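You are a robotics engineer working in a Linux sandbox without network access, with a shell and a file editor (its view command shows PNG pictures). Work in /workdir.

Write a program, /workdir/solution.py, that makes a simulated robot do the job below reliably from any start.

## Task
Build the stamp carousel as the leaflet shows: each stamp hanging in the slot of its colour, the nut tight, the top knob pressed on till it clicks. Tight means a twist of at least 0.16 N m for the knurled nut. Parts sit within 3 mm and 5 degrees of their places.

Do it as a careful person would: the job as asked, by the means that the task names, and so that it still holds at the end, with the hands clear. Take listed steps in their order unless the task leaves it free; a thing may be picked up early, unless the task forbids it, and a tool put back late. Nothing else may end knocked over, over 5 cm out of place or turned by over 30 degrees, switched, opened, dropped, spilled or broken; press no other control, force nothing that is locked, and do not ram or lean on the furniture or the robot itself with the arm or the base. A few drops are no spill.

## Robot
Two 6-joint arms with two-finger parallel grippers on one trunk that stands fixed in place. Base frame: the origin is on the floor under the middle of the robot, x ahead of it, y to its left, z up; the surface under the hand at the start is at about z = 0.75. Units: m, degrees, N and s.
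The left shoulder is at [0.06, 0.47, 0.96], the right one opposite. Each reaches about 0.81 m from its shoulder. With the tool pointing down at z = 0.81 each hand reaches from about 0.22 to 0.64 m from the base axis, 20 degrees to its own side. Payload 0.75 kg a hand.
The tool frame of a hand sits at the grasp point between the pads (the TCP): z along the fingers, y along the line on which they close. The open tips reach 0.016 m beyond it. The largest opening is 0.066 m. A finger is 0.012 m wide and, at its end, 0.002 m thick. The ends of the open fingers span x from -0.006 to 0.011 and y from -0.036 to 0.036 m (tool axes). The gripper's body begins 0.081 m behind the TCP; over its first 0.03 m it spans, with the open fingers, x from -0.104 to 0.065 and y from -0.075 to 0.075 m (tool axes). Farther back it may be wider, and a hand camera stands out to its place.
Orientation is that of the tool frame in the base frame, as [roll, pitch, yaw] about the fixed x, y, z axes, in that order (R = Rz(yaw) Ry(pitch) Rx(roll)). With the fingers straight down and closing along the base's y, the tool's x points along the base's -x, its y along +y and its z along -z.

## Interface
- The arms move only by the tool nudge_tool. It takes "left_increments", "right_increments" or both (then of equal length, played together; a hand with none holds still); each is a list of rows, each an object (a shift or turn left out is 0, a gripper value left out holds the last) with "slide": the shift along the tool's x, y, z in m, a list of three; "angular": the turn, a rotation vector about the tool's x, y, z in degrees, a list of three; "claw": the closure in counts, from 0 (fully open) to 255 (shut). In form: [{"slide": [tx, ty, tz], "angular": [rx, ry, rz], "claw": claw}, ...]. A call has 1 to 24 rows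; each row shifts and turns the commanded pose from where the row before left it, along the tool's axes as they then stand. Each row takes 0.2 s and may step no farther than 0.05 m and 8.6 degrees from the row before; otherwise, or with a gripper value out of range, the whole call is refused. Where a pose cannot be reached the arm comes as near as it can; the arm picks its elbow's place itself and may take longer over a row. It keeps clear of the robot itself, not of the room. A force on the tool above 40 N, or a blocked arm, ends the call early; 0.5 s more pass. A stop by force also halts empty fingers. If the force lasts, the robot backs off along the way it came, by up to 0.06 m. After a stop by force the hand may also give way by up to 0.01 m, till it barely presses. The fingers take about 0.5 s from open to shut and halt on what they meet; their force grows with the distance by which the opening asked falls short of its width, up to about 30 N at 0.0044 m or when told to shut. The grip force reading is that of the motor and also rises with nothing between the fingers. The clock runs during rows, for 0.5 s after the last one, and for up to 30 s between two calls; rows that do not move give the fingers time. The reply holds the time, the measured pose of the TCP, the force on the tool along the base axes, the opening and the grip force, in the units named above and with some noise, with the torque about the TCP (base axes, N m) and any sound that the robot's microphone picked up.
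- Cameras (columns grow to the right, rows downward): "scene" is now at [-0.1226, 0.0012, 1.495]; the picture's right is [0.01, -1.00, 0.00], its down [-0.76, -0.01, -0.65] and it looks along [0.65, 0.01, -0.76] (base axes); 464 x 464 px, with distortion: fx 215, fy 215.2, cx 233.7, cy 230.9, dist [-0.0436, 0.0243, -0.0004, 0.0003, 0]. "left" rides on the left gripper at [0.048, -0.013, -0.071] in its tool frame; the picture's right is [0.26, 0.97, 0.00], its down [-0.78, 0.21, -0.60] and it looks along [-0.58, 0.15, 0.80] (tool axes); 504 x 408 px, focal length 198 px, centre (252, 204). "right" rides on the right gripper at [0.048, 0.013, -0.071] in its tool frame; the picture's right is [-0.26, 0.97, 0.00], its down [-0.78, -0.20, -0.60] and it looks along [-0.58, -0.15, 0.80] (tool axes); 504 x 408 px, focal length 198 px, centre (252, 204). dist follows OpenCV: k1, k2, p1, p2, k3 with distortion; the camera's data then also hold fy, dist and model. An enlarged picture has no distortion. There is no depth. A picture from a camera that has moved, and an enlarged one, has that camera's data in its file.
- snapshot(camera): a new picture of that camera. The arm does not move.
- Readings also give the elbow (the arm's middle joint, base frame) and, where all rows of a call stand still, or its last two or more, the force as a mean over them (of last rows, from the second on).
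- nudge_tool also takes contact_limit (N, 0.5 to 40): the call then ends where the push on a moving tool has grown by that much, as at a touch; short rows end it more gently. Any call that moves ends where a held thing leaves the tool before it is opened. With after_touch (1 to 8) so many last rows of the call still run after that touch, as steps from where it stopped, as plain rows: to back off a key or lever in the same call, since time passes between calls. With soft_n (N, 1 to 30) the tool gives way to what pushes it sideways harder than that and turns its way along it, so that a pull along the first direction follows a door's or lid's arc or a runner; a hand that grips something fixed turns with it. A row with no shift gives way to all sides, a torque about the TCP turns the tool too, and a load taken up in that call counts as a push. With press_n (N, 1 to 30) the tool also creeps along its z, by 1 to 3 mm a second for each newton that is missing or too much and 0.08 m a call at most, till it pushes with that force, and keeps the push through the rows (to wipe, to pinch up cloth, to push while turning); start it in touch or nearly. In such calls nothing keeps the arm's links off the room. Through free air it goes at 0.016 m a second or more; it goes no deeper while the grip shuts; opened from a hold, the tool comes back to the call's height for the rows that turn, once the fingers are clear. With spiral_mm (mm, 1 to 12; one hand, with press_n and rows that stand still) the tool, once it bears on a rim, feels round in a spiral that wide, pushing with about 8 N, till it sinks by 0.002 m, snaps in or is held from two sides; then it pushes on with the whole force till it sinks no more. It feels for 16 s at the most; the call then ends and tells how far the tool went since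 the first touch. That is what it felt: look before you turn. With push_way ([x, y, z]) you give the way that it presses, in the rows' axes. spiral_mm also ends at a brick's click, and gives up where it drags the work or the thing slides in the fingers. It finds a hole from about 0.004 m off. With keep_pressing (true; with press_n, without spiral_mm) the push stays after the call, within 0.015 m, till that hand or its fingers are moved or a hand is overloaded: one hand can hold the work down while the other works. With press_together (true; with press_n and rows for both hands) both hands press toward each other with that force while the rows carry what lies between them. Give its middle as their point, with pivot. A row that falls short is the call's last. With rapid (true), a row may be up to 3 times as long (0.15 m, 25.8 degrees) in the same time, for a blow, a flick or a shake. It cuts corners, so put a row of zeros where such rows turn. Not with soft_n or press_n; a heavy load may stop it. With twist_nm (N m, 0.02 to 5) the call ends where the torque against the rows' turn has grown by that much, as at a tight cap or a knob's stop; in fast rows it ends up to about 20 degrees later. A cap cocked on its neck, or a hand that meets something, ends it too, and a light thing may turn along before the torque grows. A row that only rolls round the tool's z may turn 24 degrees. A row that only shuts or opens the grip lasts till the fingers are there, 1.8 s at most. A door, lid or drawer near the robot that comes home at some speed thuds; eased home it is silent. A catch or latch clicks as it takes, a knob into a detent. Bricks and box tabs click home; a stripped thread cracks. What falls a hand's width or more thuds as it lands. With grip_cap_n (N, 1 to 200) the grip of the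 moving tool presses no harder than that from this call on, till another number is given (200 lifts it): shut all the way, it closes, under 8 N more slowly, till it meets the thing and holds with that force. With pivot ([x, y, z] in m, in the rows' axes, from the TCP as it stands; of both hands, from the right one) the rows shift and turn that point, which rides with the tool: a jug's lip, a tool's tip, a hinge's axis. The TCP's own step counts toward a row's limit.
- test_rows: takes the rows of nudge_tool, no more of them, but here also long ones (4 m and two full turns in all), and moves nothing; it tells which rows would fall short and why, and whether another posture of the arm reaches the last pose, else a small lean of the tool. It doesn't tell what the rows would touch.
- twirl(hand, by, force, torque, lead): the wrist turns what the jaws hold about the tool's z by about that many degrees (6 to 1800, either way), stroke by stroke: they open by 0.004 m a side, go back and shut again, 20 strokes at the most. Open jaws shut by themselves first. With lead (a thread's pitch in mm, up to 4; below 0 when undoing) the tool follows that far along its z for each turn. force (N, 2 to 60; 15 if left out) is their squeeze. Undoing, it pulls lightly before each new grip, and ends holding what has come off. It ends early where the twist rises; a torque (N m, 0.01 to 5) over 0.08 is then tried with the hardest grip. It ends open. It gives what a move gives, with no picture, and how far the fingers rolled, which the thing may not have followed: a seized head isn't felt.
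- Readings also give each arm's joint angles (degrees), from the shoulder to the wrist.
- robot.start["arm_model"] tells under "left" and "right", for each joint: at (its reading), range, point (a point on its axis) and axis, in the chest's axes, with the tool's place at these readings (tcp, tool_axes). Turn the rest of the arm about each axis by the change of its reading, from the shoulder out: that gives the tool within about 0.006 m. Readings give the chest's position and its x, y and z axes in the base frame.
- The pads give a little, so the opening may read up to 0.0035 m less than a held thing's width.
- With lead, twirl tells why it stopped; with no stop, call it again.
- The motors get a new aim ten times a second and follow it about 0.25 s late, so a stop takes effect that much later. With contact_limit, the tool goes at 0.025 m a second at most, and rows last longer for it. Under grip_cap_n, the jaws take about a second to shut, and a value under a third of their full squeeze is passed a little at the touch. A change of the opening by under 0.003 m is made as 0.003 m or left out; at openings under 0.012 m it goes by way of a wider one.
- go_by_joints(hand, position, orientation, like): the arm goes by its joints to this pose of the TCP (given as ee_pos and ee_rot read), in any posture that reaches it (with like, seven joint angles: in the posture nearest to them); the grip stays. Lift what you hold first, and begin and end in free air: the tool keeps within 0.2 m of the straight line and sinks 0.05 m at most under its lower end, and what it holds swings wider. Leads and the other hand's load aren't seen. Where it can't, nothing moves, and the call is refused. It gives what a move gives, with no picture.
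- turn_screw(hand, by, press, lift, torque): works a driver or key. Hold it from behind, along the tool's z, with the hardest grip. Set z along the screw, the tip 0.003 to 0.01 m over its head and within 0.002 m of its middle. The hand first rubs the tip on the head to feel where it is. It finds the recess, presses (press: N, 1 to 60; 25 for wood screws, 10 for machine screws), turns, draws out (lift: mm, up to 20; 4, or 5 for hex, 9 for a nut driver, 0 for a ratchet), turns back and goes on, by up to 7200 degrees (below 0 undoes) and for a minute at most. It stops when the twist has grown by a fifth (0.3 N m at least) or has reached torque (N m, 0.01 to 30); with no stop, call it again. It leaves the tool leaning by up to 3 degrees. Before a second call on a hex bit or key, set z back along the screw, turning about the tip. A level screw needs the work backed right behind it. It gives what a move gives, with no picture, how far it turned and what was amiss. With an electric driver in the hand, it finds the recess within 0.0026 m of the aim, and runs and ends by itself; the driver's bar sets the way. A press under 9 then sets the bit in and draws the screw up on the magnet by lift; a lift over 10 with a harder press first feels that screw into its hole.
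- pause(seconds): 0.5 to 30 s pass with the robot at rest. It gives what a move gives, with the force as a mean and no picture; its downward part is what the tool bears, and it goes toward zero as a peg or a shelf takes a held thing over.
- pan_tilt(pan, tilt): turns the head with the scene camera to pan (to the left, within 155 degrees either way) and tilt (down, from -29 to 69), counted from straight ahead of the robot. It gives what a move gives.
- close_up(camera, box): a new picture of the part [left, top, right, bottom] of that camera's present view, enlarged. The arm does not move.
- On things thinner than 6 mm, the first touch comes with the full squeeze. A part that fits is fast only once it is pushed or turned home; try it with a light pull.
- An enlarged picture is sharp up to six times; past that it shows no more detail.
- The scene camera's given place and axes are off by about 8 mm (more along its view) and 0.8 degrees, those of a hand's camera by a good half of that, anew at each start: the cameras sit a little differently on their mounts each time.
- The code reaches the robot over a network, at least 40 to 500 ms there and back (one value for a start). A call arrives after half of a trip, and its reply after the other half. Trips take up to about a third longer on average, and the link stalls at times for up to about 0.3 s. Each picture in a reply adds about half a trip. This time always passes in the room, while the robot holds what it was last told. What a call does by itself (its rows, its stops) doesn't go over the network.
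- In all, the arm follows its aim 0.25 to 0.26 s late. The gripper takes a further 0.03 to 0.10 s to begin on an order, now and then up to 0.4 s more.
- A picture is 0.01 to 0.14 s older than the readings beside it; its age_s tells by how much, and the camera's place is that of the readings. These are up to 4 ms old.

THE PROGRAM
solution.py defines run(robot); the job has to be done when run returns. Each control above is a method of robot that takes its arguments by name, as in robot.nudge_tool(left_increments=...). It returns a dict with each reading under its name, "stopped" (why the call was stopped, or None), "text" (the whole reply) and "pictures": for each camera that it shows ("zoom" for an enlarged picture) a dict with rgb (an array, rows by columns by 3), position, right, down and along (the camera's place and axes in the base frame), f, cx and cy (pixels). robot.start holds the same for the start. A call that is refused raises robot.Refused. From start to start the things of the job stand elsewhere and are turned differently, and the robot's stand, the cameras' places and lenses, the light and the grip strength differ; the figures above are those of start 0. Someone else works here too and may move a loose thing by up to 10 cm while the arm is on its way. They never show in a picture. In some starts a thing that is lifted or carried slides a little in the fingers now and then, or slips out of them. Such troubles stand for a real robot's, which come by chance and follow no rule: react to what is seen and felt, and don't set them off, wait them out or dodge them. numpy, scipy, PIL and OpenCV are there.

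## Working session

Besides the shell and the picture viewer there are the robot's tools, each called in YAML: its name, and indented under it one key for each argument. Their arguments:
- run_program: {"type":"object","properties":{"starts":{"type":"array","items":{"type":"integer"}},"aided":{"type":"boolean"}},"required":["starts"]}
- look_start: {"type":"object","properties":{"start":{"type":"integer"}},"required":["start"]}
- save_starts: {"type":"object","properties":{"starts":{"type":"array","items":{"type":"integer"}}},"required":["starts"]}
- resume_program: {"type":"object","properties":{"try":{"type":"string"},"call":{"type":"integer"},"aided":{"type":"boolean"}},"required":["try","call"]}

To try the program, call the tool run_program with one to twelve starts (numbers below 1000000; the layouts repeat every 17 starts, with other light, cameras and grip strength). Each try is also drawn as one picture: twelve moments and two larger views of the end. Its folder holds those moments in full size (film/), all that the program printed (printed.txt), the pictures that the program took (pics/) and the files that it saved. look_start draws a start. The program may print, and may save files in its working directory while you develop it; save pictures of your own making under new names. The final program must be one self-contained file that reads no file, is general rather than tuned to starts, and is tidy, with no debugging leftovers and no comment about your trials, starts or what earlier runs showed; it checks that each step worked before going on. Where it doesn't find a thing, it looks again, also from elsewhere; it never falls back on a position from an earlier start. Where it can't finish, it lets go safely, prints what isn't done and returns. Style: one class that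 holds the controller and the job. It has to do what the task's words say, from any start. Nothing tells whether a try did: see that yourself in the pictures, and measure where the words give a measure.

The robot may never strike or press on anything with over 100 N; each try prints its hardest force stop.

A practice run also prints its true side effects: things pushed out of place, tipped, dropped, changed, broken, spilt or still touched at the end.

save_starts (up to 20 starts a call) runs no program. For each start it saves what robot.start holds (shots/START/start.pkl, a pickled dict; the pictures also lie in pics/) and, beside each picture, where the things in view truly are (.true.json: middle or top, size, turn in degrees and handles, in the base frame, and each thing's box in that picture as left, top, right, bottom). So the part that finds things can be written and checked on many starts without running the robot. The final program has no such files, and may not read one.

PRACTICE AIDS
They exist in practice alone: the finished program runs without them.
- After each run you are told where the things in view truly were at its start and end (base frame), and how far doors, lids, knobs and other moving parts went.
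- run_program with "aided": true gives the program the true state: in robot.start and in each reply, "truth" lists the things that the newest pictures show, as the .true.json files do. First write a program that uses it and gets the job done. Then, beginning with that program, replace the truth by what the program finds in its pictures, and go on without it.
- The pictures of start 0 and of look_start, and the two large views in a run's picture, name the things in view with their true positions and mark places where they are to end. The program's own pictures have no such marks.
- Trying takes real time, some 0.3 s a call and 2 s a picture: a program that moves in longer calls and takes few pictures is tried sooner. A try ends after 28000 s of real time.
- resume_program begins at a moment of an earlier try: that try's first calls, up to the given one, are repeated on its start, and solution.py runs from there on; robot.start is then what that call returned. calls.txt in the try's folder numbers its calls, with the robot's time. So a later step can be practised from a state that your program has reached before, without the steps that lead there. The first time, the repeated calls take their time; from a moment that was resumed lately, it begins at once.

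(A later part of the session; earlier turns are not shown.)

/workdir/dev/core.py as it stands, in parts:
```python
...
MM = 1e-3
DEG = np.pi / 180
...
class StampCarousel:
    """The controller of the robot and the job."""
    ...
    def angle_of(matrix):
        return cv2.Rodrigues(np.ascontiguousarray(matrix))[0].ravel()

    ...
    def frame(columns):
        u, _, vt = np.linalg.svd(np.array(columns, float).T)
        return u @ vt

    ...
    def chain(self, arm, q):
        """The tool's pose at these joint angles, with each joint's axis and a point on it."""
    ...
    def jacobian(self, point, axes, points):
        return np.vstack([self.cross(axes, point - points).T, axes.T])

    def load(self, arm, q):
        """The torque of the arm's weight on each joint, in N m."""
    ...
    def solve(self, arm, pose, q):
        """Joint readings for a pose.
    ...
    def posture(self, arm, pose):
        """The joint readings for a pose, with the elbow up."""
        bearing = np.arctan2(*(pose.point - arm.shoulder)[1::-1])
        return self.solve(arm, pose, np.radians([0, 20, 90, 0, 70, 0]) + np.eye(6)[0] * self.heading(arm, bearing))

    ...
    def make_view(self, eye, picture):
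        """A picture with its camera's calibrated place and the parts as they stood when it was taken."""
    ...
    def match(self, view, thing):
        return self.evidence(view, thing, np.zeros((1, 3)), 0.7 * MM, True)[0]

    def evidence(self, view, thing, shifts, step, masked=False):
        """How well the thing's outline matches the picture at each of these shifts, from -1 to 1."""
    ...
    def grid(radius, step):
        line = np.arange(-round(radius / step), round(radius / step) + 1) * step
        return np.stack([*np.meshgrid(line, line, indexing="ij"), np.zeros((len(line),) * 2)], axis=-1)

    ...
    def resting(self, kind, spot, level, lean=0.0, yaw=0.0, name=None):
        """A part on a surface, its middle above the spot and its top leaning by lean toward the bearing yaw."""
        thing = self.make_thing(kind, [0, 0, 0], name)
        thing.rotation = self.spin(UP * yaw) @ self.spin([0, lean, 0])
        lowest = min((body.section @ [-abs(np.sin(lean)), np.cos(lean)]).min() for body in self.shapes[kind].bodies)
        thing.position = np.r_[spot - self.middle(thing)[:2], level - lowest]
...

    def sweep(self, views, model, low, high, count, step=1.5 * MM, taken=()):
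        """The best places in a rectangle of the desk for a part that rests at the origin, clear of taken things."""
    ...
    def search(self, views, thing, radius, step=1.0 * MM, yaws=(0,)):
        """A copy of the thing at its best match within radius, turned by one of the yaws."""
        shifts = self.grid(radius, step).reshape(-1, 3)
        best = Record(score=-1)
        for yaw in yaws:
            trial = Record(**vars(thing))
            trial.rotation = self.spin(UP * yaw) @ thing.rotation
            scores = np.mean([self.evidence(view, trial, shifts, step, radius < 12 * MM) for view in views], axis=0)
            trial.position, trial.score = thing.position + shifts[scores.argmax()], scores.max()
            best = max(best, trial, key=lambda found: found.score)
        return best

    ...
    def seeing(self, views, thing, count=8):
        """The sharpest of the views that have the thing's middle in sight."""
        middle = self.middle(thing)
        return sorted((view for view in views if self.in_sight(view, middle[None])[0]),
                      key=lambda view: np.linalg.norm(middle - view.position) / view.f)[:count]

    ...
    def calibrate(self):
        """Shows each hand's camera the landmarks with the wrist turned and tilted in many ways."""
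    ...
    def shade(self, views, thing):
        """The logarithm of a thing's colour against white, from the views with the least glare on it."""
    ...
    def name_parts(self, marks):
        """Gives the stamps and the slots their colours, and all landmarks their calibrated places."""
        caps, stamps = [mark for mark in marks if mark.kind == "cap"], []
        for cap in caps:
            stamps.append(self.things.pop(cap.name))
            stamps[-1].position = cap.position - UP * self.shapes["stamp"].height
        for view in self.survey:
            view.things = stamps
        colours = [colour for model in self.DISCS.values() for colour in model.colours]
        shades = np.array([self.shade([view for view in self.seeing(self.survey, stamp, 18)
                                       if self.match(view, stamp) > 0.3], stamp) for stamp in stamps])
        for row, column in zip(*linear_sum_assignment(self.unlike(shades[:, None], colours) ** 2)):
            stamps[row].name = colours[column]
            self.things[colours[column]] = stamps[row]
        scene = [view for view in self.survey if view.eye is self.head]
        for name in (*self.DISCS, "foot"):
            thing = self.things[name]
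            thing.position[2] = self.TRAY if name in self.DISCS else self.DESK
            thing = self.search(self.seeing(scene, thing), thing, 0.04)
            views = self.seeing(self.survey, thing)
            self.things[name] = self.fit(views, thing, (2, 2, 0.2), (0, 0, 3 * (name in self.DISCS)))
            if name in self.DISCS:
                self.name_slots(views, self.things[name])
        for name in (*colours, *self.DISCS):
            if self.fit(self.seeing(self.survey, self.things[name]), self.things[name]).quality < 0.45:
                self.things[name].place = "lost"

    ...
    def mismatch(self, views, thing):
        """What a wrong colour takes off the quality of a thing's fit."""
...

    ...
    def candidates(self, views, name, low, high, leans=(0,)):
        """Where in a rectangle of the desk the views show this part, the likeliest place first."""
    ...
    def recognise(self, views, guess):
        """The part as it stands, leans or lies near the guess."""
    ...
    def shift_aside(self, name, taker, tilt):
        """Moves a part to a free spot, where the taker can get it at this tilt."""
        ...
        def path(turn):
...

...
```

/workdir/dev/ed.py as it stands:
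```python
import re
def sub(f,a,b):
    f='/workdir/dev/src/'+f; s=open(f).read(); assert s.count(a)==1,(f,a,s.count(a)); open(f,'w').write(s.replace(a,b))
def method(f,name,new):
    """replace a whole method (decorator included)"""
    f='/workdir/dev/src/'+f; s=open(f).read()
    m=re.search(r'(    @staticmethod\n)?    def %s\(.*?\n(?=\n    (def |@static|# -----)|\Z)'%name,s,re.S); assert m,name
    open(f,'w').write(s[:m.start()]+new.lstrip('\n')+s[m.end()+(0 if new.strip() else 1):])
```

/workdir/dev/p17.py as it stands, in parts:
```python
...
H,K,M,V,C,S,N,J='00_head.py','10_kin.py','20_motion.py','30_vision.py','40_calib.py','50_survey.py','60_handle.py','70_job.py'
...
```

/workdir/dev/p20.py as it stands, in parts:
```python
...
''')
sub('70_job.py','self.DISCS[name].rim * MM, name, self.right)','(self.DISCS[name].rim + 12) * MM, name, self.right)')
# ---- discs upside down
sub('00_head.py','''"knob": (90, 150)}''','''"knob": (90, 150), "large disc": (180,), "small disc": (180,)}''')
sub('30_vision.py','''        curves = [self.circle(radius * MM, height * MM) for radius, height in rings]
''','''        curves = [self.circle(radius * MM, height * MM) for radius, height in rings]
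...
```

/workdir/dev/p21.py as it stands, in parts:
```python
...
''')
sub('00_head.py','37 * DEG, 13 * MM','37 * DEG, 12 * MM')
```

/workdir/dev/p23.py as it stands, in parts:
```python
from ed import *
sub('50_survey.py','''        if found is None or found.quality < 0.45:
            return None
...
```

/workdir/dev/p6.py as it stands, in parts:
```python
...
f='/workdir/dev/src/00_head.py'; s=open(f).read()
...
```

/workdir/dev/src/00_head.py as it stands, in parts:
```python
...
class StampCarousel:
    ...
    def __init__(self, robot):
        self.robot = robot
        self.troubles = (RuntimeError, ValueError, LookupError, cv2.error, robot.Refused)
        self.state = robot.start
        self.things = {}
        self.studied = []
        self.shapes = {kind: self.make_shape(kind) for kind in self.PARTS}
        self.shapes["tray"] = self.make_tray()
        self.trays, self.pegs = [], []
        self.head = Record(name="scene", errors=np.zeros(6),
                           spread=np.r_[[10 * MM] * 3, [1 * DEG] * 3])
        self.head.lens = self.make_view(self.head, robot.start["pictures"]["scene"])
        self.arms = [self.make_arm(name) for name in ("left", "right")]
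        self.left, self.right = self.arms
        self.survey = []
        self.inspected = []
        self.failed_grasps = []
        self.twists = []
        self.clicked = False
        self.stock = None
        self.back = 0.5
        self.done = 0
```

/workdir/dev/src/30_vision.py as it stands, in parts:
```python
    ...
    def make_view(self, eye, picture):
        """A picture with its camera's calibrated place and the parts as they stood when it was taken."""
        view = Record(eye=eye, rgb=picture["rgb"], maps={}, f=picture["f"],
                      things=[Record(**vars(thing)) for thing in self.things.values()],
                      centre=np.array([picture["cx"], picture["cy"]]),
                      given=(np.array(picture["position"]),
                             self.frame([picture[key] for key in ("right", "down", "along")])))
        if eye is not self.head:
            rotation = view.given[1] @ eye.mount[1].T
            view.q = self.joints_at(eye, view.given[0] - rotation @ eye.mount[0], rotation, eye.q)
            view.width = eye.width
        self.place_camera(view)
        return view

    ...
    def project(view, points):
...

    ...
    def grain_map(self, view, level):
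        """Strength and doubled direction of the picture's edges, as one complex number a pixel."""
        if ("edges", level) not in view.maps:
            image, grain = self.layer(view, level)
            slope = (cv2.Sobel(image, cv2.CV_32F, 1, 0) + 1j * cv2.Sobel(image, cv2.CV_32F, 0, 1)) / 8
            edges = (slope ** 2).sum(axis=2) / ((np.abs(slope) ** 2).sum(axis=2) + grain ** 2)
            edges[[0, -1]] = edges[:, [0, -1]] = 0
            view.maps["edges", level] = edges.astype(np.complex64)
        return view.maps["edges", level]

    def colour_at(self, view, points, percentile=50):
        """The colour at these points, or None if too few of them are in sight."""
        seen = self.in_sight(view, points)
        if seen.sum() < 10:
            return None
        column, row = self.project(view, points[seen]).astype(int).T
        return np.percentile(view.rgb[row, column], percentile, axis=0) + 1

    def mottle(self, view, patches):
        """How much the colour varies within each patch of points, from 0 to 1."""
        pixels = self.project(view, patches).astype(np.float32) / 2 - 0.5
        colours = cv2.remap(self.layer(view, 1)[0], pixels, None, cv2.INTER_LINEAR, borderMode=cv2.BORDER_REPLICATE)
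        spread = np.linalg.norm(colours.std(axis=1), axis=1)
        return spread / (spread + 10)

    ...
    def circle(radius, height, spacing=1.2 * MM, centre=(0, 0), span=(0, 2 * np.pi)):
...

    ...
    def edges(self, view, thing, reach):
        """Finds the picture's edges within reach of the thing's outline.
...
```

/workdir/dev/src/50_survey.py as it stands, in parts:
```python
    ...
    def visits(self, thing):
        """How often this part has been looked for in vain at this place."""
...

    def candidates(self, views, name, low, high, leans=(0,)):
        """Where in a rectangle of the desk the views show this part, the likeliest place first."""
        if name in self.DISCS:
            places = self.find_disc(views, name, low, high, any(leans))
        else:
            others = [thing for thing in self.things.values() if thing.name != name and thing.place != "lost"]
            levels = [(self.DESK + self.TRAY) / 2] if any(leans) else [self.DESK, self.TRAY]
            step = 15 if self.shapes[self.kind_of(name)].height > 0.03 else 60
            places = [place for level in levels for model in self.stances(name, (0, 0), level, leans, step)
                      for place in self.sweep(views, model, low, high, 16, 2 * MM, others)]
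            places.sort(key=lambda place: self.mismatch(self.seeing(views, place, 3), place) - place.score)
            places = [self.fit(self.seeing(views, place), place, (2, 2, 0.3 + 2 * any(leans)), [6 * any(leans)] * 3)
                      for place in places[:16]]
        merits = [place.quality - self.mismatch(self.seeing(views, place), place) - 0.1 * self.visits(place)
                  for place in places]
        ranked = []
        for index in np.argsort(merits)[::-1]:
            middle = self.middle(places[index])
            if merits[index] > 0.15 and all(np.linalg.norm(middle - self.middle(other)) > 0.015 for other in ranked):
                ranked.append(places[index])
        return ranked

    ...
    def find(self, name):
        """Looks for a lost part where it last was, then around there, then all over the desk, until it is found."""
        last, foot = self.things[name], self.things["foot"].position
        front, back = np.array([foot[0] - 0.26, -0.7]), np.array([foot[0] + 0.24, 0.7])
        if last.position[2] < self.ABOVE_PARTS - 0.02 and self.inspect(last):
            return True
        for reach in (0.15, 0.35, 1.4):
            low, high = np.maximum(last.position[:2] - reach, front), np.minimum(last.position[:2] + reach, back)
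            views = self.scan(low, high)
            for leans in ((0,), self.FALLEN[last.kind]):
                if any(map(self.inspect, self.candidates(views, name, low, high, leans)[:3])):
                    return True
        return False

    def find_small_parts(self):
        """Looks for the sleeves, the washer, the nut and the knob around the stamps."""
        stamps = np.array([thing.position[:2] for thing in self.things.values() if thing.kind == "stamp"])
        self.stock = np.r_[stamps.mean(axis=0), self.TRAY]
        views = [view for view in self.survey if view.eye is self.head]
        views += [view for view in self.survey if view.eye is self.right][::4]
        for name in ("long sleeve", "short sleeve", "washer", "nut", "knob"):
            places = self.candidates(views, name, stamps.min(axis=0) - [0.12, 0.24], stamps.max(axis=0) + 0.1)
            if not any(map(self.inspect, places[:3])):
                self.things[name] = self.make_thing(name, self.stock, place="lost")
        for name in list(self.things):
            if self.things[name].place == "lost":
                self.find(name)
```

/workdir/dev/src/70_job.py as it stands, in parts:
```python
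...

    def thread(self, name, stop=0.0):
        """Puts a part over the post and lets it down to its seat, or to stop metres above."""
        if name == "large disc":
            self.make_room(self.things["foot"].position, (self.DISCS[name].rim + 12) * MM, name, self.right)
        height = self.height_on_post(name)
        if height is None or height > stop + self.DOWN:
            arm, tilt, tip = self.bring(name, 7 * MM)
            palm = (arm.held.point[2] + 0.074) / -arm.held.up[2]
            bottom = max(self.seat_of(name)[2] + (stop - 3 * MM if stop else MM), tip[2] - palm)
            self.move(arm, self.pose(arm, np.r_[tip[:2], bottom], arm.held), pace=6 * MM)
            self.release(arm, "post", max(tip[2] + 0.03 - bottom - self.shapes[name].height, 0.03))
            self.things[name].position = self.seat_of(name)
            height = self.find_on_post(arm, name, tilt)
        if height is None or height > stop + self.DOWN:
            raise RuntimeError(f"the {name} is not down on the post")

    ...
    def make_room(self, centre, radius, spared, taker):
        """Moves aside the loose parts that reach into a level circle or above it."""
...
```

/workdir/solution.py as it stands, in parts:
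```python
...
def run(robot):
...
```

```bash
cd /workdir; cat > dev/t71.py <<'E'
"""Offline calibration from the pictures of a bare run."""
import sys,pickle,glob,time,json,os,numpy as np,cv2
sys.path.insert(0,'/workdir/dev'); import build; core=build.load(); from rp import Refused
from core import *
np.set_printoptions(suppress=True,precision=1,linewidth=200)
def pics(run):
    L=sorted(glob.glob(run+'/pics/*.json'),key=lambda s:int(os.path.basename(s).split('_')[0]))
    return [(int(os.path.basename(f).split('_')[0]),f) for f in L if '.true.' not in f and not os.path.basename(f).startswith('000')]
def picture(f):
    c=json.load(open(f)); c['rgb']=cv2.imread(f[:-5]+'.png')[:,:,::-1].copy(); return c
def ik(J,arm,c):
    R=J.frame([c[k] for k in ('right','down','along')])@arm.mount[1].T; p=np.array(c['position'])-R@arm.mount[0]
    q=J.posture(arm,Record(point=p,rotation=R,local=np.zeros(3)))
    for _ in range(30):
        now,t,ax,pt=J.chain(arm,q); A=J.jacobian(now,ax,pt); m=np.r_[p-now,J.angle_of(R@t.T)]
        s=np.linalg.solve(A.T@A+1e-6*np.eye(6),A.T@m); q=q+s*min(1,0.2/max(abs(s).max(),1e-9))
    return q
def view(J,f,eye=None):
    c=picture(f)
    if c['position'][2]>1.4: eye=J.head
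    else:
        if eye is None:
            R=J.frame([c[k] for k in ('right','down','along')])
            def bad(arm):
                q=ik(J,arm,c); T=R@arm.mount[1].T
                return abs(q[3])+50*np.linalg.norm(J.chain(arm,q)[0]+T@arm.mount[0]-c['position'])+0.3*abs(q[5])
            eye=min(J.arms,key=bad)
        eye.q=ik(J,eye,c); eye.width=0.066
    return J.make_view(eye,c)
def calibrated(run,start):
    cache=run+'/cal.pkl'
    J=core.StampCarousel(Record(start=pickle.load(open(f'shots/{start}/start.pkl','rb')),Refused=Refused))
    if os.path.exists(cache):
        vars(J).update(pickle.load(open(cache,'rb'))); return J
    P=pics(run)
    J.travel=J.park=lambda *a,**k:None
    J.look=lambda eye,*a: view(J,P.pop(0)[1],eye)
    J.calibrate(); print('next pic',P[:1])
    del J.travel,J.park,J.look
    for v in J.survey: v.maps.clear()
    J.studied=[]
    pickle.dump({k:v for k,v in vars(J).items() if k not in ('robot','troubles')},open(cache,'wb')); return J
if __name__=='__main__':
    J=calibrated(sys.argv[1],sys.argv[2])
    for n,t in J.things.items(): print(n,t.position/MM,t.place,'%.2f'%t.quality)
E
cat > dev/p24.py <<'E'
from ed import *
sub('50_survey.py','''        """The sharpest of the views that have the thing's middle in sight."""
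        middle = self.middle(thing)
''','''        """The sharpest of the views that have the thing's middle in sight, or for the foot its plate."""
        middle = thing.position if thing.kind == "foot" else self.middle(thing)
''')
sub('50_survey.py','thing = self.search(self.seeing(scene, thing), thing, 0.04)','thing = self.search(self.seeing(scene, thing) or scene, thing, 0.05)')
sub('30_vision.py','''        best = Record(score=-1)
        for yaw in yaws:''','''        best = Record(**{**vars(thing), "score": -1})
        for yaw in yaws if views else ():''')
E
cd dev && python3 p24.py && cd .. && (python3 dev/t71.py runs/043_start190 190 > /tmp/a.txt 2>&1 & time python3 dev/t71.py runs/043_start202 202; wait; cat /tmp/a.txt)
```

```text
next pic [(98, 'runs/043_start202/pics/098_zoom.json')]
large disc [464.7 457.6 754.6] desk 0.91
small disc [444.1 294.9 754.7] desk 0.89
foot [520.1 115.  750.3] desk 0.69
blue [ 401.9 -252.9  755. ] desk 0.81
pink [ 411.  -203.9  754.9] desk 0.79
orange [401.9 -46.6 755. ] desk 0.79
yellow [ 542.5 -196.5  755. ] desk 0.78
black [ 401.6 -102.7  754.9] desk 0.81
gray [ 459.4 -158.9  755.1] desk 0.76
brown [ 543.  -281.6  755. ] desk 0.71
white [460.  -46.9 755. ] desk 0.72
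green [ 459.7 -102.8  755. ] desk 0.70
red [ 459.1 -215.1  755. ] desk 0.64
purple [510.1 -39.  755.1] desk 0.64
teal [ 517.8 -103.1  755.1] desk 0.64
next pic []
large disc [421.7 492.9 754.8] desk 0.89
small disc [431.9 326.3 754.9] desk 0.87
foot [541.4 131.2 750.1] desk 0.58
black [401.7 -67.8 755. ] desk 0.82
pink [ 402.3 -123.9  755.1] desk 0.77
orange [400.9 -11.6 755.1] desk 0.79
blue [ 415.3 -189.9  754.9] desk 0.78
red [ 461.  -179.3  755. ] desk 0.77
gray [ 383.6 -254.5  755. ] desk 0.78
purple [517.1 -10.3 755.1] desk 0.78
yellow [ 536.5 -120.3  754.9] desk 0.76
green [459.9 -67.3 755. ] desk 0.73
white [ 534.6 -240.   755. ] desk 0.70
teal [517.7 -66.4 755.1] desk 0.66
brown [ 456.5 -130.4  754.9] desk 0.60
real	0m36.921s
user	1m10.380s
sys	0m0.960s
```

```bash
cd /workdir; cat > dev/t72.py <<'E'
from t71 import *
J=calibrated('runs/043_start202',202); P=dict(pics('runs/043_start202'))
K=np.array([0.562,0.030])
def show(tag,V,lo,hi,leans):
    t=time.process_time(); C=J.candidates(V,'knob',np.array(lo),np.array(hi),leans)
    print(tag,leans,len(V),'%.1fs'%(time.process_time()-t))
    for c in C[:8]: print('   ',J.middle(c)/MM,'q%.2f sc%.2f mis %.2f'%(c.quality,c.score,J.mismatch(J.seeing(V,c),c)),'<<<' if np.hypot(*(J.middle(c)[:2]-K))<0.012 else '')
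st=np.array([t.position[:2] for t in J.things.values() if t.kind=='stamp'])
V0=[v for v in J.survey if v.eye is J.head]+[v for v in J.survey if v.eye is J.right][::4]
V2=[view(J,P[n]) for n in P if 191<=n<=230]
print([v.eye.name for v in V2])
if __name__=='__main__':
  for leans in ((0,),(90,150)):
    show('init',V0,st.min(0)-[.12,.24],st.max(0)+.1,leans)
    show('35',V2,[.26,-.5],[.76,.2],leans)
  for tag,V in (('init',V0),('35',V2),('all',J.survey)):
    for lean,yaw in [(0,0)]+[(l,y) for l in (90,150) for y in range(0,360,60)]:
        m=J.resting('knob',K,0.7525,lean*DEG,yaw*DEG); W=J.seeing(V,m,20)
        sh=J.grid(0.008,0.002).reshape(-1,3); E=np.array([J.evidence(v,m,sh,0.002) for v in W]); s=np.cbrt((np.maximum(E,0)**3).mean(0)); k=s.argmax()
        print(tag,lean,yaw,'%.2f'%s[k],sh[k]/MM,E[:,k]*100)
E
python3 dev/t72.py
```

```text
['scene', 'scene', 'scene', 'scene', 'scene', 'scene', 'scene', 'scene', 'scene', 'scene', 'scene', 'scene', 'right', 'right', 'right', 'right', 'right', 'right', 'right', 'right', 'right', 'left', 'left', 'left']
init (0,) 11 4.0s
    [ 373.5 -318.7  763. ] q0.73 sc0.78 mis 0.43 
    [ 426.2 -310.3  768. ] q0.56 sc0.68 mis 0.29 
35 (0,) 24 7.9s
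    [ 484.6 -225.2  768. ] q0.67 sc0.80 mis 0.25 
    [ 571.5 -205.2  768. ] q0.55 sc0.73 mis 0.20 
    [485.5 -49.3 768. ] q0.53 sc0.83 mis 0.18 
    [537.8 -41.4 768. ] q0.51 sc0.65 mis 0.17 
    [ 428.9 -266.4  763. ] q0.57 sc0.76 mis 0.25 
    [428.7 -49.2 763. ] q0.46 sc0.72 mis 0.17 
    [ 438.4 -214.6  762.9] q0.47 sc0.74 mis 0.19 
    [ 423.6 -106.7  768. ] q0.40 sc0.68 mis 0.22 
init (90, 150) 11 19.3s
    [ 649.7 -507.4  765.3] q0.36 sc0.38 mis 0.05 
    [ 374.6 -316.7  766.2] q0.66 sc0.83 mis 0.37 
    [ 336.5 -160.5  766.8] q0.25 sc0.40 mis 0.07 
35 (90, 150) 24 40.1s
    [537.8 -41.  765. ] q0.51 sc0.57 mis 0.18 
    [ 269.1 -295.2  765.7] q0.34 sc0.45 mis 0.05 
    [487.  -48.7 765.1] q0.50 sc0.66 mis 0.22 
    [ 427.9 -264.7  764.5] q0.48 sc0.62 mis 0.20 
    [425.2 -49.2 764.3] q0.37 sc0.57 mis 0.17 
    [731.  199.  766.5] q0.23 sc0.49 mis 0.05 
    [ 574.6 -205.4  765. ] q0.34 sc0.62 mis 0.18 
init 0 0 0.39 [-2. -4.  0.] [31.1 50.4 29.  53.2 28.3 16.5 37.8]
init 90 0 0.24 [-4. -4.  0.] [26.8 31.4 19.7 22.8 24.5 12.7 20.7]
init 90 60 0.26 [-4. -2.  0.] [17.2 33.9 18.  28.9 33.5 20.8  0.5]
init 90 120 0.25 [-4. -6.  0.] [16.7 31.6 17.9 40.2 12.8  9.  11.7]
init 90 180 0.33 [-4. -4.  0.] [29.3 46.  26.4 37.3 17.3 24.7 32. ]
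init 90 240 0.34 [-4. -6.  0.] [19.8 41.3 23.8 51.9 26.  16.7 21.4]
init 90 300 0.28 [-2. -4.  0.] [24.7 37.  26.1 33.5 25.1 25.3 17.4]
init 150 0 0.29 [ 0. -2.  0.] [40.4 23.  31.7 24.3 23.7 25.5 22.2]
init 150 60 0.27 [ 2. -4.  0.] [ 4.9 28.5 37.2 23.5 26.1 28.2 24.3]
init 150 120 0.35 [-4. -2.  0.] [21.7 34.9 49.2 30.6 36.5 34.5 13.1]
init 150 180 0.27 [-4. -4.  0.] [10.  43.5  9.6 35.7 17.4 10.8 18.2]
init 150 240 0.30 [-4. -6.  0.] [19.9 43.2 10.1 44.4 11.1  5.7 13.8]
init 150 300 0.28 [-6. -8.  0.] [41.5 26.2  8.6 38.5 10.   5.2  5. ]
35 0 0 0.46 [-8.  2.  0.] [ 6.6 22.2 53.  47.9 52.4 50.7 49.9 50.8]
35 90 0 0.33 [-6.  0.  0.] [ 7.   7.7 39.3 33.3 38.5 35.2 36.8 36.8]
35 90 60 0.30 [-8.  2.  0.] [10.2 20.8 27.  31.  30.2 36.8 38.1 32.1]
35 90 120 0.31 [-6. -2.  0.] [ 6.1  6.7 34.4 31.9 35.3 31.  36.2 36.2]
35 90 180 0.37 [-8.  4.  0.] [-3.6 18.8 48.  34.4 41.1 35.8 36.7 41.7]
35 90 240 0.41 [-8.  0.  0.] [ 7.  19.4 46.5 43.2 41.4 45.9 44.2 44.9]
35 90 300 0.31 [-8.  2.  0.] [ 1.9  1.6 28.2 32.5 34.6 35.6 37.2 34.3]
35 150 0 0.35 [-2. -2.  0.] [ 8.9 14.  38.8 38.2 39.  36.  38.7 38.1]
35 150 60 0.41 [-8.  4.  0.] [-6.5  9.9 47.2 44.8 46.6 44.7 47.7 42.2]
35 150 120 0.30 [-4.  0.  0.] [21.4 18.2 30.6 28.9 27.2 38.2 36.1 32.4]
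35 150 180 0.27 [-8.  4.  0.] [-4.3 17.4 30.5 27.9 28.1 24.9 32.1 31.1]
35 150 240 0.27 [-8. -6.  0.] [16.   7.2 32.1 36.1 22.3 28.  29.4 21.3]
35 150 300 0.39 [-6. -8.  0.] [ 11.6 -10.7  42.3  44.9  42.4  42.8  46.9  38.8]
all 0 0 0.39 [-2. -4.  0.] [49.6 31.1 45.3 44.6 36.5 27.8 50.4 42.9 29.  53.2 28.3 38.2 16.5 20.4 37.8 11.7]
all 90 0 0.26 [-4. -6.  0.] [44.2 26.3 31.6 21.2 18.1 11.7 29.9 25.4 15.4 20.4 21.   9.1 16.8 11.3 23.4 31.4]
all 90 60 0.30 [ 0. -8.  0.] [ 5.7 11.4  5.8 17.3 41.8 52.6  8.7 15.3 15.7 11.8 14.2 13.7  3.3 49.6 40.9 22.5]
all 90 120 0.23 [-4. -6.  0.] [23.9 16.7 30.8 15.7  0.5 -0.2 31.6 28.7 17.9 40.2 12.8  5.9  9.  -0.9 11.7 11.7]
all 90 180 0.34 [-6. -6.  0.] [64.3 33.5 49.3 26.  23.8 14.3 47.7 22.6 11.7 31.1 15.2 12.8 17.  16.  26.2 23. ]
all 90 240 0.33 [-4. -6.  0.] [46.4 19.8 40.  35.1 22.5 28.4 41.3 23.5 23.8 51.9 26.  24.  16.7 24.  21.4 18.7]
all 90 300 0.26 [-2. -4.  0.] [36.1 24.7 28.8 28.4 21.3  7.2 37.  29.7 26.1 33.5 25.1 15.5 25.3  2.8 17.4 14.1]
all 150 0 0.27 [-4. -6.  0.] [37.7 20.3 40.6 22.  20.3 13.2 31.9 20.4 22.6 45.2 16.6 13.  13.5  6.5 16.   1.2]
all 150 60 0.28 [ 0. -4.  0.] [37.5 10.7 27.  37.9 28.3 21.9 33.2 31.  30.  26.3 26.  25.1 25.3 15.4 23.8 16.6]
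all 150 120 0.36 [-6. -6.  0.] [57.1 14.  46.7 36.2 28.6 25.5 51.6 30.6 26.7 41.1 28.4 21.2 17.6 23.3 32.3 10. ]
all 150 180 0.27 [-4. -4.  0.] [40.8 10.  32.6 28.8 14.8 14.6 43.5 21.6  9.6 35.7 17.4 21.6 10.8 15.1 18.2  9.2]
all 150 240 0.29 [-4. -6.  0.] [43.  19.9 39.7 30.8  9.3 20.1 43.2 17.4 10.1 44.4 11.1 30.7  5.7 17.9 13.8  2. ]
all 150 300 0.24 [-4. -8.  0.] [35.5 37.1 20.3 24.6 16.  23.3 28.4 27.2 16.2 30.6 14.7 20.9  0.6 19.  15.3  5.2]
```

```bash
cd /workdir; cat > dev/p25.py <<'E'
from ed import *
sub('30_vision.py','view = Record(eye=eye, rgb=picture["rgb"], maps={}, f=picture["f"],','view = Record(eye=eye, rgb=picture["rgb"], maps={}, blanks=[], f=picture["f"],')
sub('30_vision.py','''            edges[[0, -1]] = edges[:, [0, -1]] = 0
            view.maps["edges", level] = edges.astype(np.complex64)
        return view.maps["edges", level]
''','''            edges[[0, -1]] = edges[:, [0, -1]] = 0
            shown = np.ones(edges.shape, np.uint8)
            for corners in view.blanks:
                cv2.fillConvexPoly(shown, np.int32(corners / 2 ** level), 0)
            view.maps["edges", level] = (edges * shown).astype(np.complex64)
        return view.maps["edges", level]

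    def without(self, view, things):
        """A copy of the view in which the edges of these things do not count."""
        blanks = []
        for thing in things:
            for radius, bottom, top in self.shapes[thing.kind].bulk:
                rings = [self.circle(radius + MM, height, 4 * MM)[0] for height in (bottom - MM, top + MM)]
                points = thing.position + np.vstack(rings) @ thing.rotation.T
                if np.all((points - view.position) @ view.rotation[:, 2] > 0.03):
                    blanks.append(cv2.convexHull(self.project(view, points).astype(np.float32)))
        return Record(**{**vars(view), "maps": {}, "blanks": blanks})
''')
sub('50_survey.py','''            levels = [(self.DESK + self.TRAY) / 2] if any(leans) else [self.DESK, self.TRAY]
''','''            views = [self.without(view, others) for view in views]
            levels = [(self.DESK + self.TRAY) / 2] if any(leans) else [self.DESK, self.TRAY]
''')
E
cd dev && python3 p25.py && cd .. && rm runs/043_start202/cal.pkl && sed -i 's/^  for tag,V in (.*/  for tag,V in ():/' dev/t72.py && python3 dev/t72.py
```

```text
next pic [(98, 'runs/043_start202/pics/098_zoom.json')]
['scene', 'scene', 'scene', 'scene', 'scene', 'scene', 'scene', 'scene', 'scene', 'scene', 'scene', 'scene', 'right', 'right', 'right', 'right', 'right', 'right', 'right', 'right', 'right', 'left', 'left', 'left']
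init (0,) 11 3.8s
    [560.4  30.1 763.1] q0.38 sc0.40 mis 0.07 <<<
    [ 373.5 -318.7  763. ] q0.73 sc0.78 mis 0.43 
    [ 426.2 -310.3  768. ] q0.56 sc0.67 mis 0.29 
    [ 660.4 -508.9  768. ] q0.32 sc0.31 mis 0.11 
35 (0,) 24 7.6s
    [ 428.6 -313.4  763. ] q0.55 sc0.71 mis 0.29 
    [742.2 126.5 768. ] q0.36 sc0.44 mis 0.14 
    [707.7 124.8 763. ] q0.32 sc0.40 mis 0.10 
    [690.2 111.2 763. ] q0.43 sc0.50 mis 0.25 
    [ 659.5 -327.2  768. ] q0.41 sc0.54 mis 0.23 
    [551.7  33.1 768. ] q0.26 sc0.44 mis 0.08 <<<
    [ 374.6 -319.3  763. ] q0.59 sc0.72 mis 0.42 
    [ 715.1 -275.4  768. ] q0.34 sc0.38 mis 0.19 
init (90, 150) 11 19.3s
    [ 649.7 -507.4  765.3] q0.36 sc0.38 mis 0.05 
    [ 374.6 -316.7  766.2] q0.66 sc0.83 mis 0.37 
    [ 426.8 -311.1  765.1] q0.55 sc0.59 mis 0.30 
    [ 652.7 -490.3  766.3] q0.25 sc0.34 mis 0.05 
    [ 336.5 -160.5  766.8] q0.25 sc0.40 mis 0.07 
35 (90, 150) 24 39.1s
    [ 426.4 -310.9  765.5] q0.61 sc0.64 mis 0.29 
    [ 269.1 -295.2  765.7] q0.34 sc0.45 mis 0.05 
    [ 724.7 -279.   766.4] q0.40 sc0.50 mis 0.17 
    [ 265.6 -106.9  766.4] q0.31 sc0.45 mis 0.08 
    [718.9 198.8 765.5] q0.24 sc0.43 mis 0.05 
    [ 679.5 -335.3  765.6] q0.35 sc0.51 mis 0.17 
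```

```bash
cd /workdir; ls shots | tr '\n' ' '; python3 - <<'E'
import json,glob,numpy as np
seen=set()
for d in sorted(glob.glob('shots/*'),key=lambda s:int(s.split('/')[1])):
    n=int(d.split('/')[1]); T={}
    for f in glob.glob(d+'/pics/*.true.json'):
        j=json.load(open(f)); j=j if isinstance(j,list) else j.get('things',j)
        for t in j:
            p=t.get('middle') or t.get('top'); T[(t['name'],round(p[0],2),round(p[1],2))]=p
    if n%17 in seen: continue
    foot=[p for k,p in T.items() if 'foot' in k[0]]
    if not foot: continue
    seen.add(n%17); F=np.array(foot[0])
    print(n,n%17,np.round(F[:2],3),sorted((round(float(np.hypot(*(np.array(p)-F)[:2])),3),k[0]) for k,p in T.items() if 'foot' not in k[0])[:3], 'maxx-foot',round(max(p[0] for p in T.values())-F[0],3))
E
```

```text
0 1 10 11 12 13 14 15 16 190 2 202 3 4 5 6 7 8 9 Traceback (most recent call last):
  File "<stdin>", line 8, in <module>
TypeError: 'NoneType' object is not subscriptable
```

save_starts:
  starts: [168,199,187,194,197,203,200,191,192]

```text
shots/168: start.pkl, pics/000_scene.true.json, pics/000_right.true.json, pics/000_left.true.json
shots/199: start.pkl, pics/000_scene.true.json, pics/000_right.true.json, pics/000_left.true.json
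shots/187: start.pkl, pics/000_scene.true.json, pics/000_right.true.json, pics/000_left.true.json
shots/194: start.pkl, pics/000_scene.true.json, pics/000_right.true.json, pics/000_left.true.json
shots/197: start.pkl, pics/000_scene.true.json, pics/000_right.true.json, pics/000_left.true.json
shots/203: start.pkl, pics/000_scene.true.json, pics/000_right.true.json, pics/000_left.true.json
shots/200: start.pkl, pics/000_scene.true.json, pics/000_right.true.json, pics/000_left.true.json
shots/191: start.pkl, pics/000_scene.true.json, pics/000_right.true.json, pics/000_left.true.json
shots/192: start.pkl, pics/000_scene.true.json, pics/000_right.true.json, pics/000_left.true.json
```

```bash
cd /workdir; head -c 600 shots/202/pics/000_scene.true.json; echo; python3 - <<'E'
import json,glob,numpy as np
for n in range(17):
    d=f'shots/{n}'; T={}
    for f in glob.glob(d+'/pics/*.true.json'):
        j=json.load(open(f)); j=j if isinstance(j,list) else j.get('things',j)
        for t in j:
            p=next((v for k,v in t.items() if isinstance(v,list) and len(v)==3 and 'size' not in k),None)
            if p: T[(t['name'],round(p[0],2),round(p[1],2))]=p
    foot=[p for k,p in T.items() if 'foot' in k[0]]
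    if not foot: print(n,'nofoot'); continue
    F=np.array(foot[0])
    print(n,np.round(F[:2],3),sorted((round(float(np.hypot(*(np.array(p)-F)[:2])),3),k[0]) for k,p in T.items() if 'foot' not in k[0])[:3], 'maxx-foot',round(max(p[0] for p in T.values())-F[0],3))
E
```

```text
{"time_s": 0.0, "things": [{"name": "carousel foot", "centre": [0.514, 0.117, 0.839], "size": [0.122, 0.122, 0.178], "yaw": -89.0, "tilt": 0, "foot_top_z": [0.75, 0.928], "box": [208, 187, 231, 223]}, {"name": "short sleeve", "centre": [0.338, -0.154, 0.768], "size": [0.018, 0.018, 0.037], "yaw": 34.0, "tilt": 0, "foot_top_z": [0.75, 0.787], "box": [271, 238, 276, 246]}, {"name": "large slotted disc", "centre": [0.458, 0.459, 0.764], "size": [0.149, 0.152, 0.019], "yaw": -86.0, "tilt": 0, "foot_top_z": [0.755, 0.774], "box": [138, 207, 167, 230]}, {"name": "knob stamp", "centre": [0.455, -0.21
0 [ 0.494 -0.01 ] [(0.132, 'knob stamp'), (0.141, 'knob stamp'), (0.165, 'knob stamp')] maxx-foot 0.085
1 [0.471 0.059] [(0.149, 'knob stamp'), (0.173, 'knob stamp'), (0.2, 'small slotted disc')] maxx-foot 0.058
2 [0.48  0.023] [(0.14, 'knob stamp'), (0.192, 'knob stamp'), (0.194, 'short sleeve')] maxx-foot 0.017
3 [0.545 0.128] [(0.144, 'knob stamp'), (0.199, 'knob stamp'), (0.201, 'knob stamp')] maxx-foot 0.0
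4 [0.495 0.117] [(0.11, 'knob stamp'), (0.167, 'knob stamp'), (0.188, 'knob stamp')] maxx-foot 0.039
5 [0.479 0.04 ] [(0.15, 'knob stamp'), (0.189, 'knob stamp'), (0.189, 'knob stamp')] maxx-foot 0.04
6 [0.506 0.06 ] [(0.13, 'knob stamp'), (0.163, 'knob stamp'), (0.199, 'knob stamp')] maxx-foot 0.061
7 [0.453 0.202] [(0.147, 'knob stamp'), (0.155, 'knob stamp'), (0.174, 'small slotted disc')] maxx-foot 0.07
8 [0.461 0.156] [(0.113, 'knob stamp'), (0.125, 'knob stamp'), (0.151, 'knob stamp')] maxx-foot 0.062
9 [0.504 0.086] [(0.128, 'knob stamp'), (0.13, 'knob stamp'), (0.187, 'knob stamp')] maxx-foot 0.041
10 [0.449 0.148] [(0.121, 'knob stamp'), (0.144, 'knob stamp'), (0.149, 'knob stamp')] maxx-foot 0.091
11 [0.392 0.121] [(0.158, 'knob stamp'), (0.167, 'knob stamp'), (0.17, 'knob stamp')] maxx-foot 0.08
12 [0.565 0.177] [(0.12, 'knob stamp'), (0.163, 'small slotted disc'), (0.166, 'knob stamp')] maxx-foot 0.026
13 [ 0.46  -0.018] [(0.138, 'knob stamp'), (0.169, 'knob stamp'), (0.17, 'knob stamp')] maxx-foot 0.066
14 [0.539 0.21 ] [(0.157, 'knob stamp'), (0.163, 'knob stamp'), (0.183, 'knob stamp')] maxx-foot 0.04
15 [0.514 0.117] [(0.154, 'knob stamp'), (0.172, 'knob stamp'), (0.194, 'small slotted disc')] maxx-foot 0.025
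16 [0.418 0.103] [(0.148, 'knob stamp'), (0.161, 'knob stamp'), (0.181, 'small slotted disc')] maxx-foot 0.053
```

```bash
cd /workdir; cat > dev/p26.py <<'E'
from ed import *
sub('50_survey.py','''            views = [self.without(view, others) for view in views]
''','''            sparse = [self.without(view, others) for view in views]
''')
sub('50_survey.py','for place in self.sweep(views, model, low, high, 16, 2 * MM, others)]','for place in self.sweep(sparse, model, low, high, 16, 2 * MM, others)]')
sub('50_survey.py','''        merits = [place.quality - self.mismatch(self.seeing(views, place), place) - 0.1 * self.visits(place)
                  for place in places]
''','''        merits = [place.quality - self.mismatch(self.seeing(views, place), place) - 0.1 * self.visits(place)
                  - min(2 * max(place.position[0] - self.back - 0.03, 0), 0.15) for place in places]
''')
sub('50_survey.py','self.candidates(views, name, low, high, leans)[:3])):','self.candidates(views, name, low, high, leans)[:5])):')
sub('50_survey.py','if not any(map(self.inspect, places[:3])):','if not any(map(self.inspect, places[:5])):')
sub('00_head.py','''        self.troubles = (RuntimeError, ValueError, LookupError, cv2.error, robot.Refused)
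''','''        self.troubles = (RuntimeError, ValueError, LookupError, AttributeError, TypeError, cv2.error, robot.Refused)
''')
sub('70_job.py','''            self.make_room(self.things["foot"].position, (self.DISCS[name].rim + 12) * MM, name, self.right)
''','''            self.clear_foot(name)
''')
sub('70_job.py','''    def thread(self, name, stop=0.0):
''','''    def clear_foot(self, disc):
        """Moves aside what would end up under the disc, and low parts that it would shield from the hands."""
        foot, rim = self.things["foot"].position, self.DISCS[disc].rim * MM
        self.make_room(foot, rim + 0.012, disc, self.right)
        for name in self.SQUAT:
            if self.things[name].place == "desk" and np.hypot(*(self.things[name].position - foot)[:2]) < rim + 0.055:
                self.shift_aside(name, self.right, 8)

    def thread(self, name, stop=0.0):
''')
E
cd dev && python3 p26.py && cd .. && python3 dev/lint.py; cat > dev/t73.py <<'E'
from t71 import *
for run in sys.argv[1:]:
    n=int(run.split('start')[1]); J=calibrated(run,n); print('==',run)
    st=np.array([t.position[:2] for t in J.things.values() if t.kind=='stamp'])
    V=[v for v in J.survey if v.eye is J.head]+[v for v in J.survey if v.eye is J.right][::4]
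    for name in ("long sleeve", "short sleeve", "washer", "nut", "knob"):
        C=J.candidates(V,name,st.min(0)-[.12,.24],st.max(0)+.1)
        print('%-12s'%name,' | '.join('%s %.2f'%(c.position[:2]/MM,c.quality-J.mismatch(J.seeing(V,c),c)) for c in C[:4]),flush=True)
        if C: J.things[name]=C[0]
E
export OMP_NUM_THREADS=1 OPENBLAS_NUM_THREADS=1; rm runs/043_start190/cal.pkl
(python3 dev/t73.py runs/043_start202 runs/043_start190 runs/043_start199 runs/043_start200 > /tmp/a.txt 2>&1 & python3 dev/t73.py runs/040_start168 runs/043_start187 runs/043_start194 runs/043_start197; wait; cat /tmp/a.txt)
```

```text
unused __init__
undefined set()
never via self ['CAP', 'HUB', '__init__', 'work']
no docstring ['__init__']
next pic [(98, 'runs/040_start168/pics/098_zoom.json')]
== runs/040_start168
long sleeve  [ 533.4 -354.4] 0.82 | [ 332.5 -150.9] 0.50
short sleeve [ 341.8 -154.1] 0.72 | [522.1 -25.4] 0.27
washer       [ 381.  -323.8] 0.80
nut          [ 427.8 -311.1] 0.80 | [ 652.3 -499.7] 0.40 | [ 635.9 -275.7] 0.27 | [ 622.  -279.7] 0.23
knob         [563.   31.2] 0.37 | [ 622.  -501.9] 0.15
next pic [(98, 'runs/043_start187/pics/098_zoom.json')]
== runs/043_start187
long sleeve  [ 470.7 -363.9] 0.70 | [ 365.6 -417.2] 0.59 | [ 236.6 -331.1] 0.25 | [ 237.1 -289.2] 0.20
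short sleeve [ 376.  -426.2] 0.66 | [ 245.1 -338.7] 0.21 | [ 367.3 -369. ] 0.16
washer       [ 532.6 -412.1] 0.80 | [ 340.4 -290.7] 0.39
nut          [ 336.4 -288.8] 0.38
knob         [ 529.9 -312.9] 0.73 | [ 493.3 -649.3] 0.25 | [ 243.5 -341.3] 0.25 | [ 683.5 -476.9] 0.36
next pic [(100, 'runs/043_start194/pics/100_zoom.json')]
== runs/043_start194
long sleeve  [ 311.9 -206.1] 0.74 | [330.3 -59.1] 0.26
short sleeve [ 512.5 -143.7] 0.82 | [328.2 -59.2] 0.28 | [ 309.9 -187.1] 0.21
washer       [324.8 -55.8] 0.89 | [ 297.8 -225.1] 0.20 | [ 364.1 -213.4] 0.15
nut          [ 363.8 -210.6] 0.83 | [ 573.6 -176.4] 0.25
knob         [ 434.5 -313.1] 0.41
next pic [(99, 'runs/043_start197/pics/099_zoom.json')]
== runs/043_start197
long sleeve  [ 488.2 -240.5] 0.64 | [ 534.6 -228.6] 0.30 | [ 378.2 -284.4] 0.18
short sleeve [ 540.8 -233. ] 0.70 | [ 384.7 -287.3] 0.21 | [ 370.4 -126.7] 0.17
washer       [ 409.2 -302.5] 0.89 | [336.8 -33.1] 0.43 | [ 452.7 -211.3] 0.23 | [ 368.6 -130.6] 0.19
nut          [337.1 -32.5] 0.53
knob         [ 382.1 -251.4] 0.79 | [ 322.6 -145.1] 0.16
== runs/043_start202
long sleeve  [ 534.2 -355.2] 0.80 | [ 329.8 -150.8] 0.46 | [ 347.1 -156.6] 0.31
short sleeve [ 342.2 -155.5] 0.69
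washer       [ 378.  -322.7] 0.84
nut          [ 428.7 -311.9] 0.80 | [ 638.1 -278.1] 0.27 | [ 622.5 -280.3] 0.22 | [ 644.  -366.8] 0.21
knob         [560.4  30.1] 0.31
next pic []
== runs/043_start190
long sleeve  [ 513.  -173.7] 0.54
short sleeve [ 428.  -268.8] 0.64 | [ 350.5 -173.7] 0.19
washer       [ 342.5 -176.9] 0.89 | [ 376.5 -285.4] 0.33
nut          [ 556.8 -347.6] 0.67 | [ 632.2 -270.9] 0.23 | [ 614.4 -273.1] 0.22
knob         [ 337.4 -123.7] 0.50 | [ 266.4 -415. ] 0.19 | [ 264.4 -458.9] 0.15
next pic [(98, 'runs/043_start199/pics/098_zoom.json')]
== runs/043_start199
long sleeve  [ 415.3 -304.9] 0.84 | [ 533.2 -239.8] 0.17 | [ 281.6 -368. ] 0.16
short sleeve [ 536.9 -242.6] 0.59 | [284.8 -78.6] 0.21 | [ 298.4 -383.5] 0.16 | [ 274.5 -360.6] 0.16
washer       [488.8 -59.3] 0.82 | [ 464.7 -283.7] 0.16
nut          [ 463.7 -280.5] 0.83 | [ 664.3 -233.6] 0.24 | [ 682.7 -231.7] 0.26
knob         [ 559.4 -308.1] 0.54 | [ 293.2 -250.2] 0.23 | [ 701.6 -280.2] 0.30 | [287.1 -78.2] 0.19
next pic [(98, 'runs/043_start200/pics/098_zoom.json')]
== runs/043_start200
long sleeve  [ 388.  -446.1] 0.74 | [ 498.6 -345.6] 0.23 | [ 272.6 -344.1] 0.19
short sleeve [ 506.7 -350. ] 0.65
washer       [ 299.4 -367.6] 0.90
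nut          [ 387.5 -404.5] 0.75 | [ 578.9 -368. ] 0.23
knob         [ 506.  -257.7] 0.58 | [ 524.5 -668.5] 0.27 | [194.4 -46. ] 0.26
```

```bash
cd /workdir; cat > dev/t74.py <<'E'
from t71 import *
J=calibrated('runs/043_start202',202); P=dict(pics('runs/043_start202'))
g=J.resting('knob',np.array([0.5604,0.0301]),0.75)
for pair,eyes in (((1533,1536),'rr'),((1642,1645),'rr'),((1651,1656),'lr'),((396,),'l'),((396,324),'ll'),((1663,),'l')):
    V=[view(J,P[n],J.left if e=='l' else J.right) for n,e in zip(pair,eyes)]
    for v in V: v.things=[]
    f=J.recognise(V,g); print(pair,J.middle(f)/MM,f.rotation[:,2]*100,'q %.2f sup %d mis %.2f'%(f.quality,f.support,J.mismatch(V,f)),np.exp(J.shade(V,f))*100,[round(float(J.match(v,f)),2) for v in V],flush=True)
E
OMP_NUM_THREADS=1 python3 dev/t74.py
```

```text
(1533, 1536) [561.6  29.7 763.7] [-11.2  54.3 -83.2] q 0.65 sup 229 mis 0.13 [15.5 13.8 13.3] [0.69, 0.62]
(1642, 1645) [561.3  29.4 764.2] [-10.9  54.  -83.4] q 0.64 sup 228 mis 0.13 [15.4 14.1 13.8] [0.67, 0.62]
(1651, 1656) [561.5  30.8 763.2] [-11.5  54.4 -83.1] q 0.53 sup 291 mis 0.17 [12.2 11.5 11.9] [0.57, 0.5]
(396,) [560.9  31.4 764. ] [-11.5  54.8 -82.9] q 0.62 sup 150 mis 0.06 [26.6 27.9 31.1] [0.62]
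(396, 324) [560.9  31.4 764. ] [-11.6  54.9 -82.8] q 0.59 sup 300 mis 0.02 [19.7 20.9 23.1] [0.61, 0.57]
(1663,) [561.6  30.9 763.1] [-11.5  54.5 -83.1] q 0.75 sup 140 mis 0.10 [17.1 15.4 15.8] [0.75]
```

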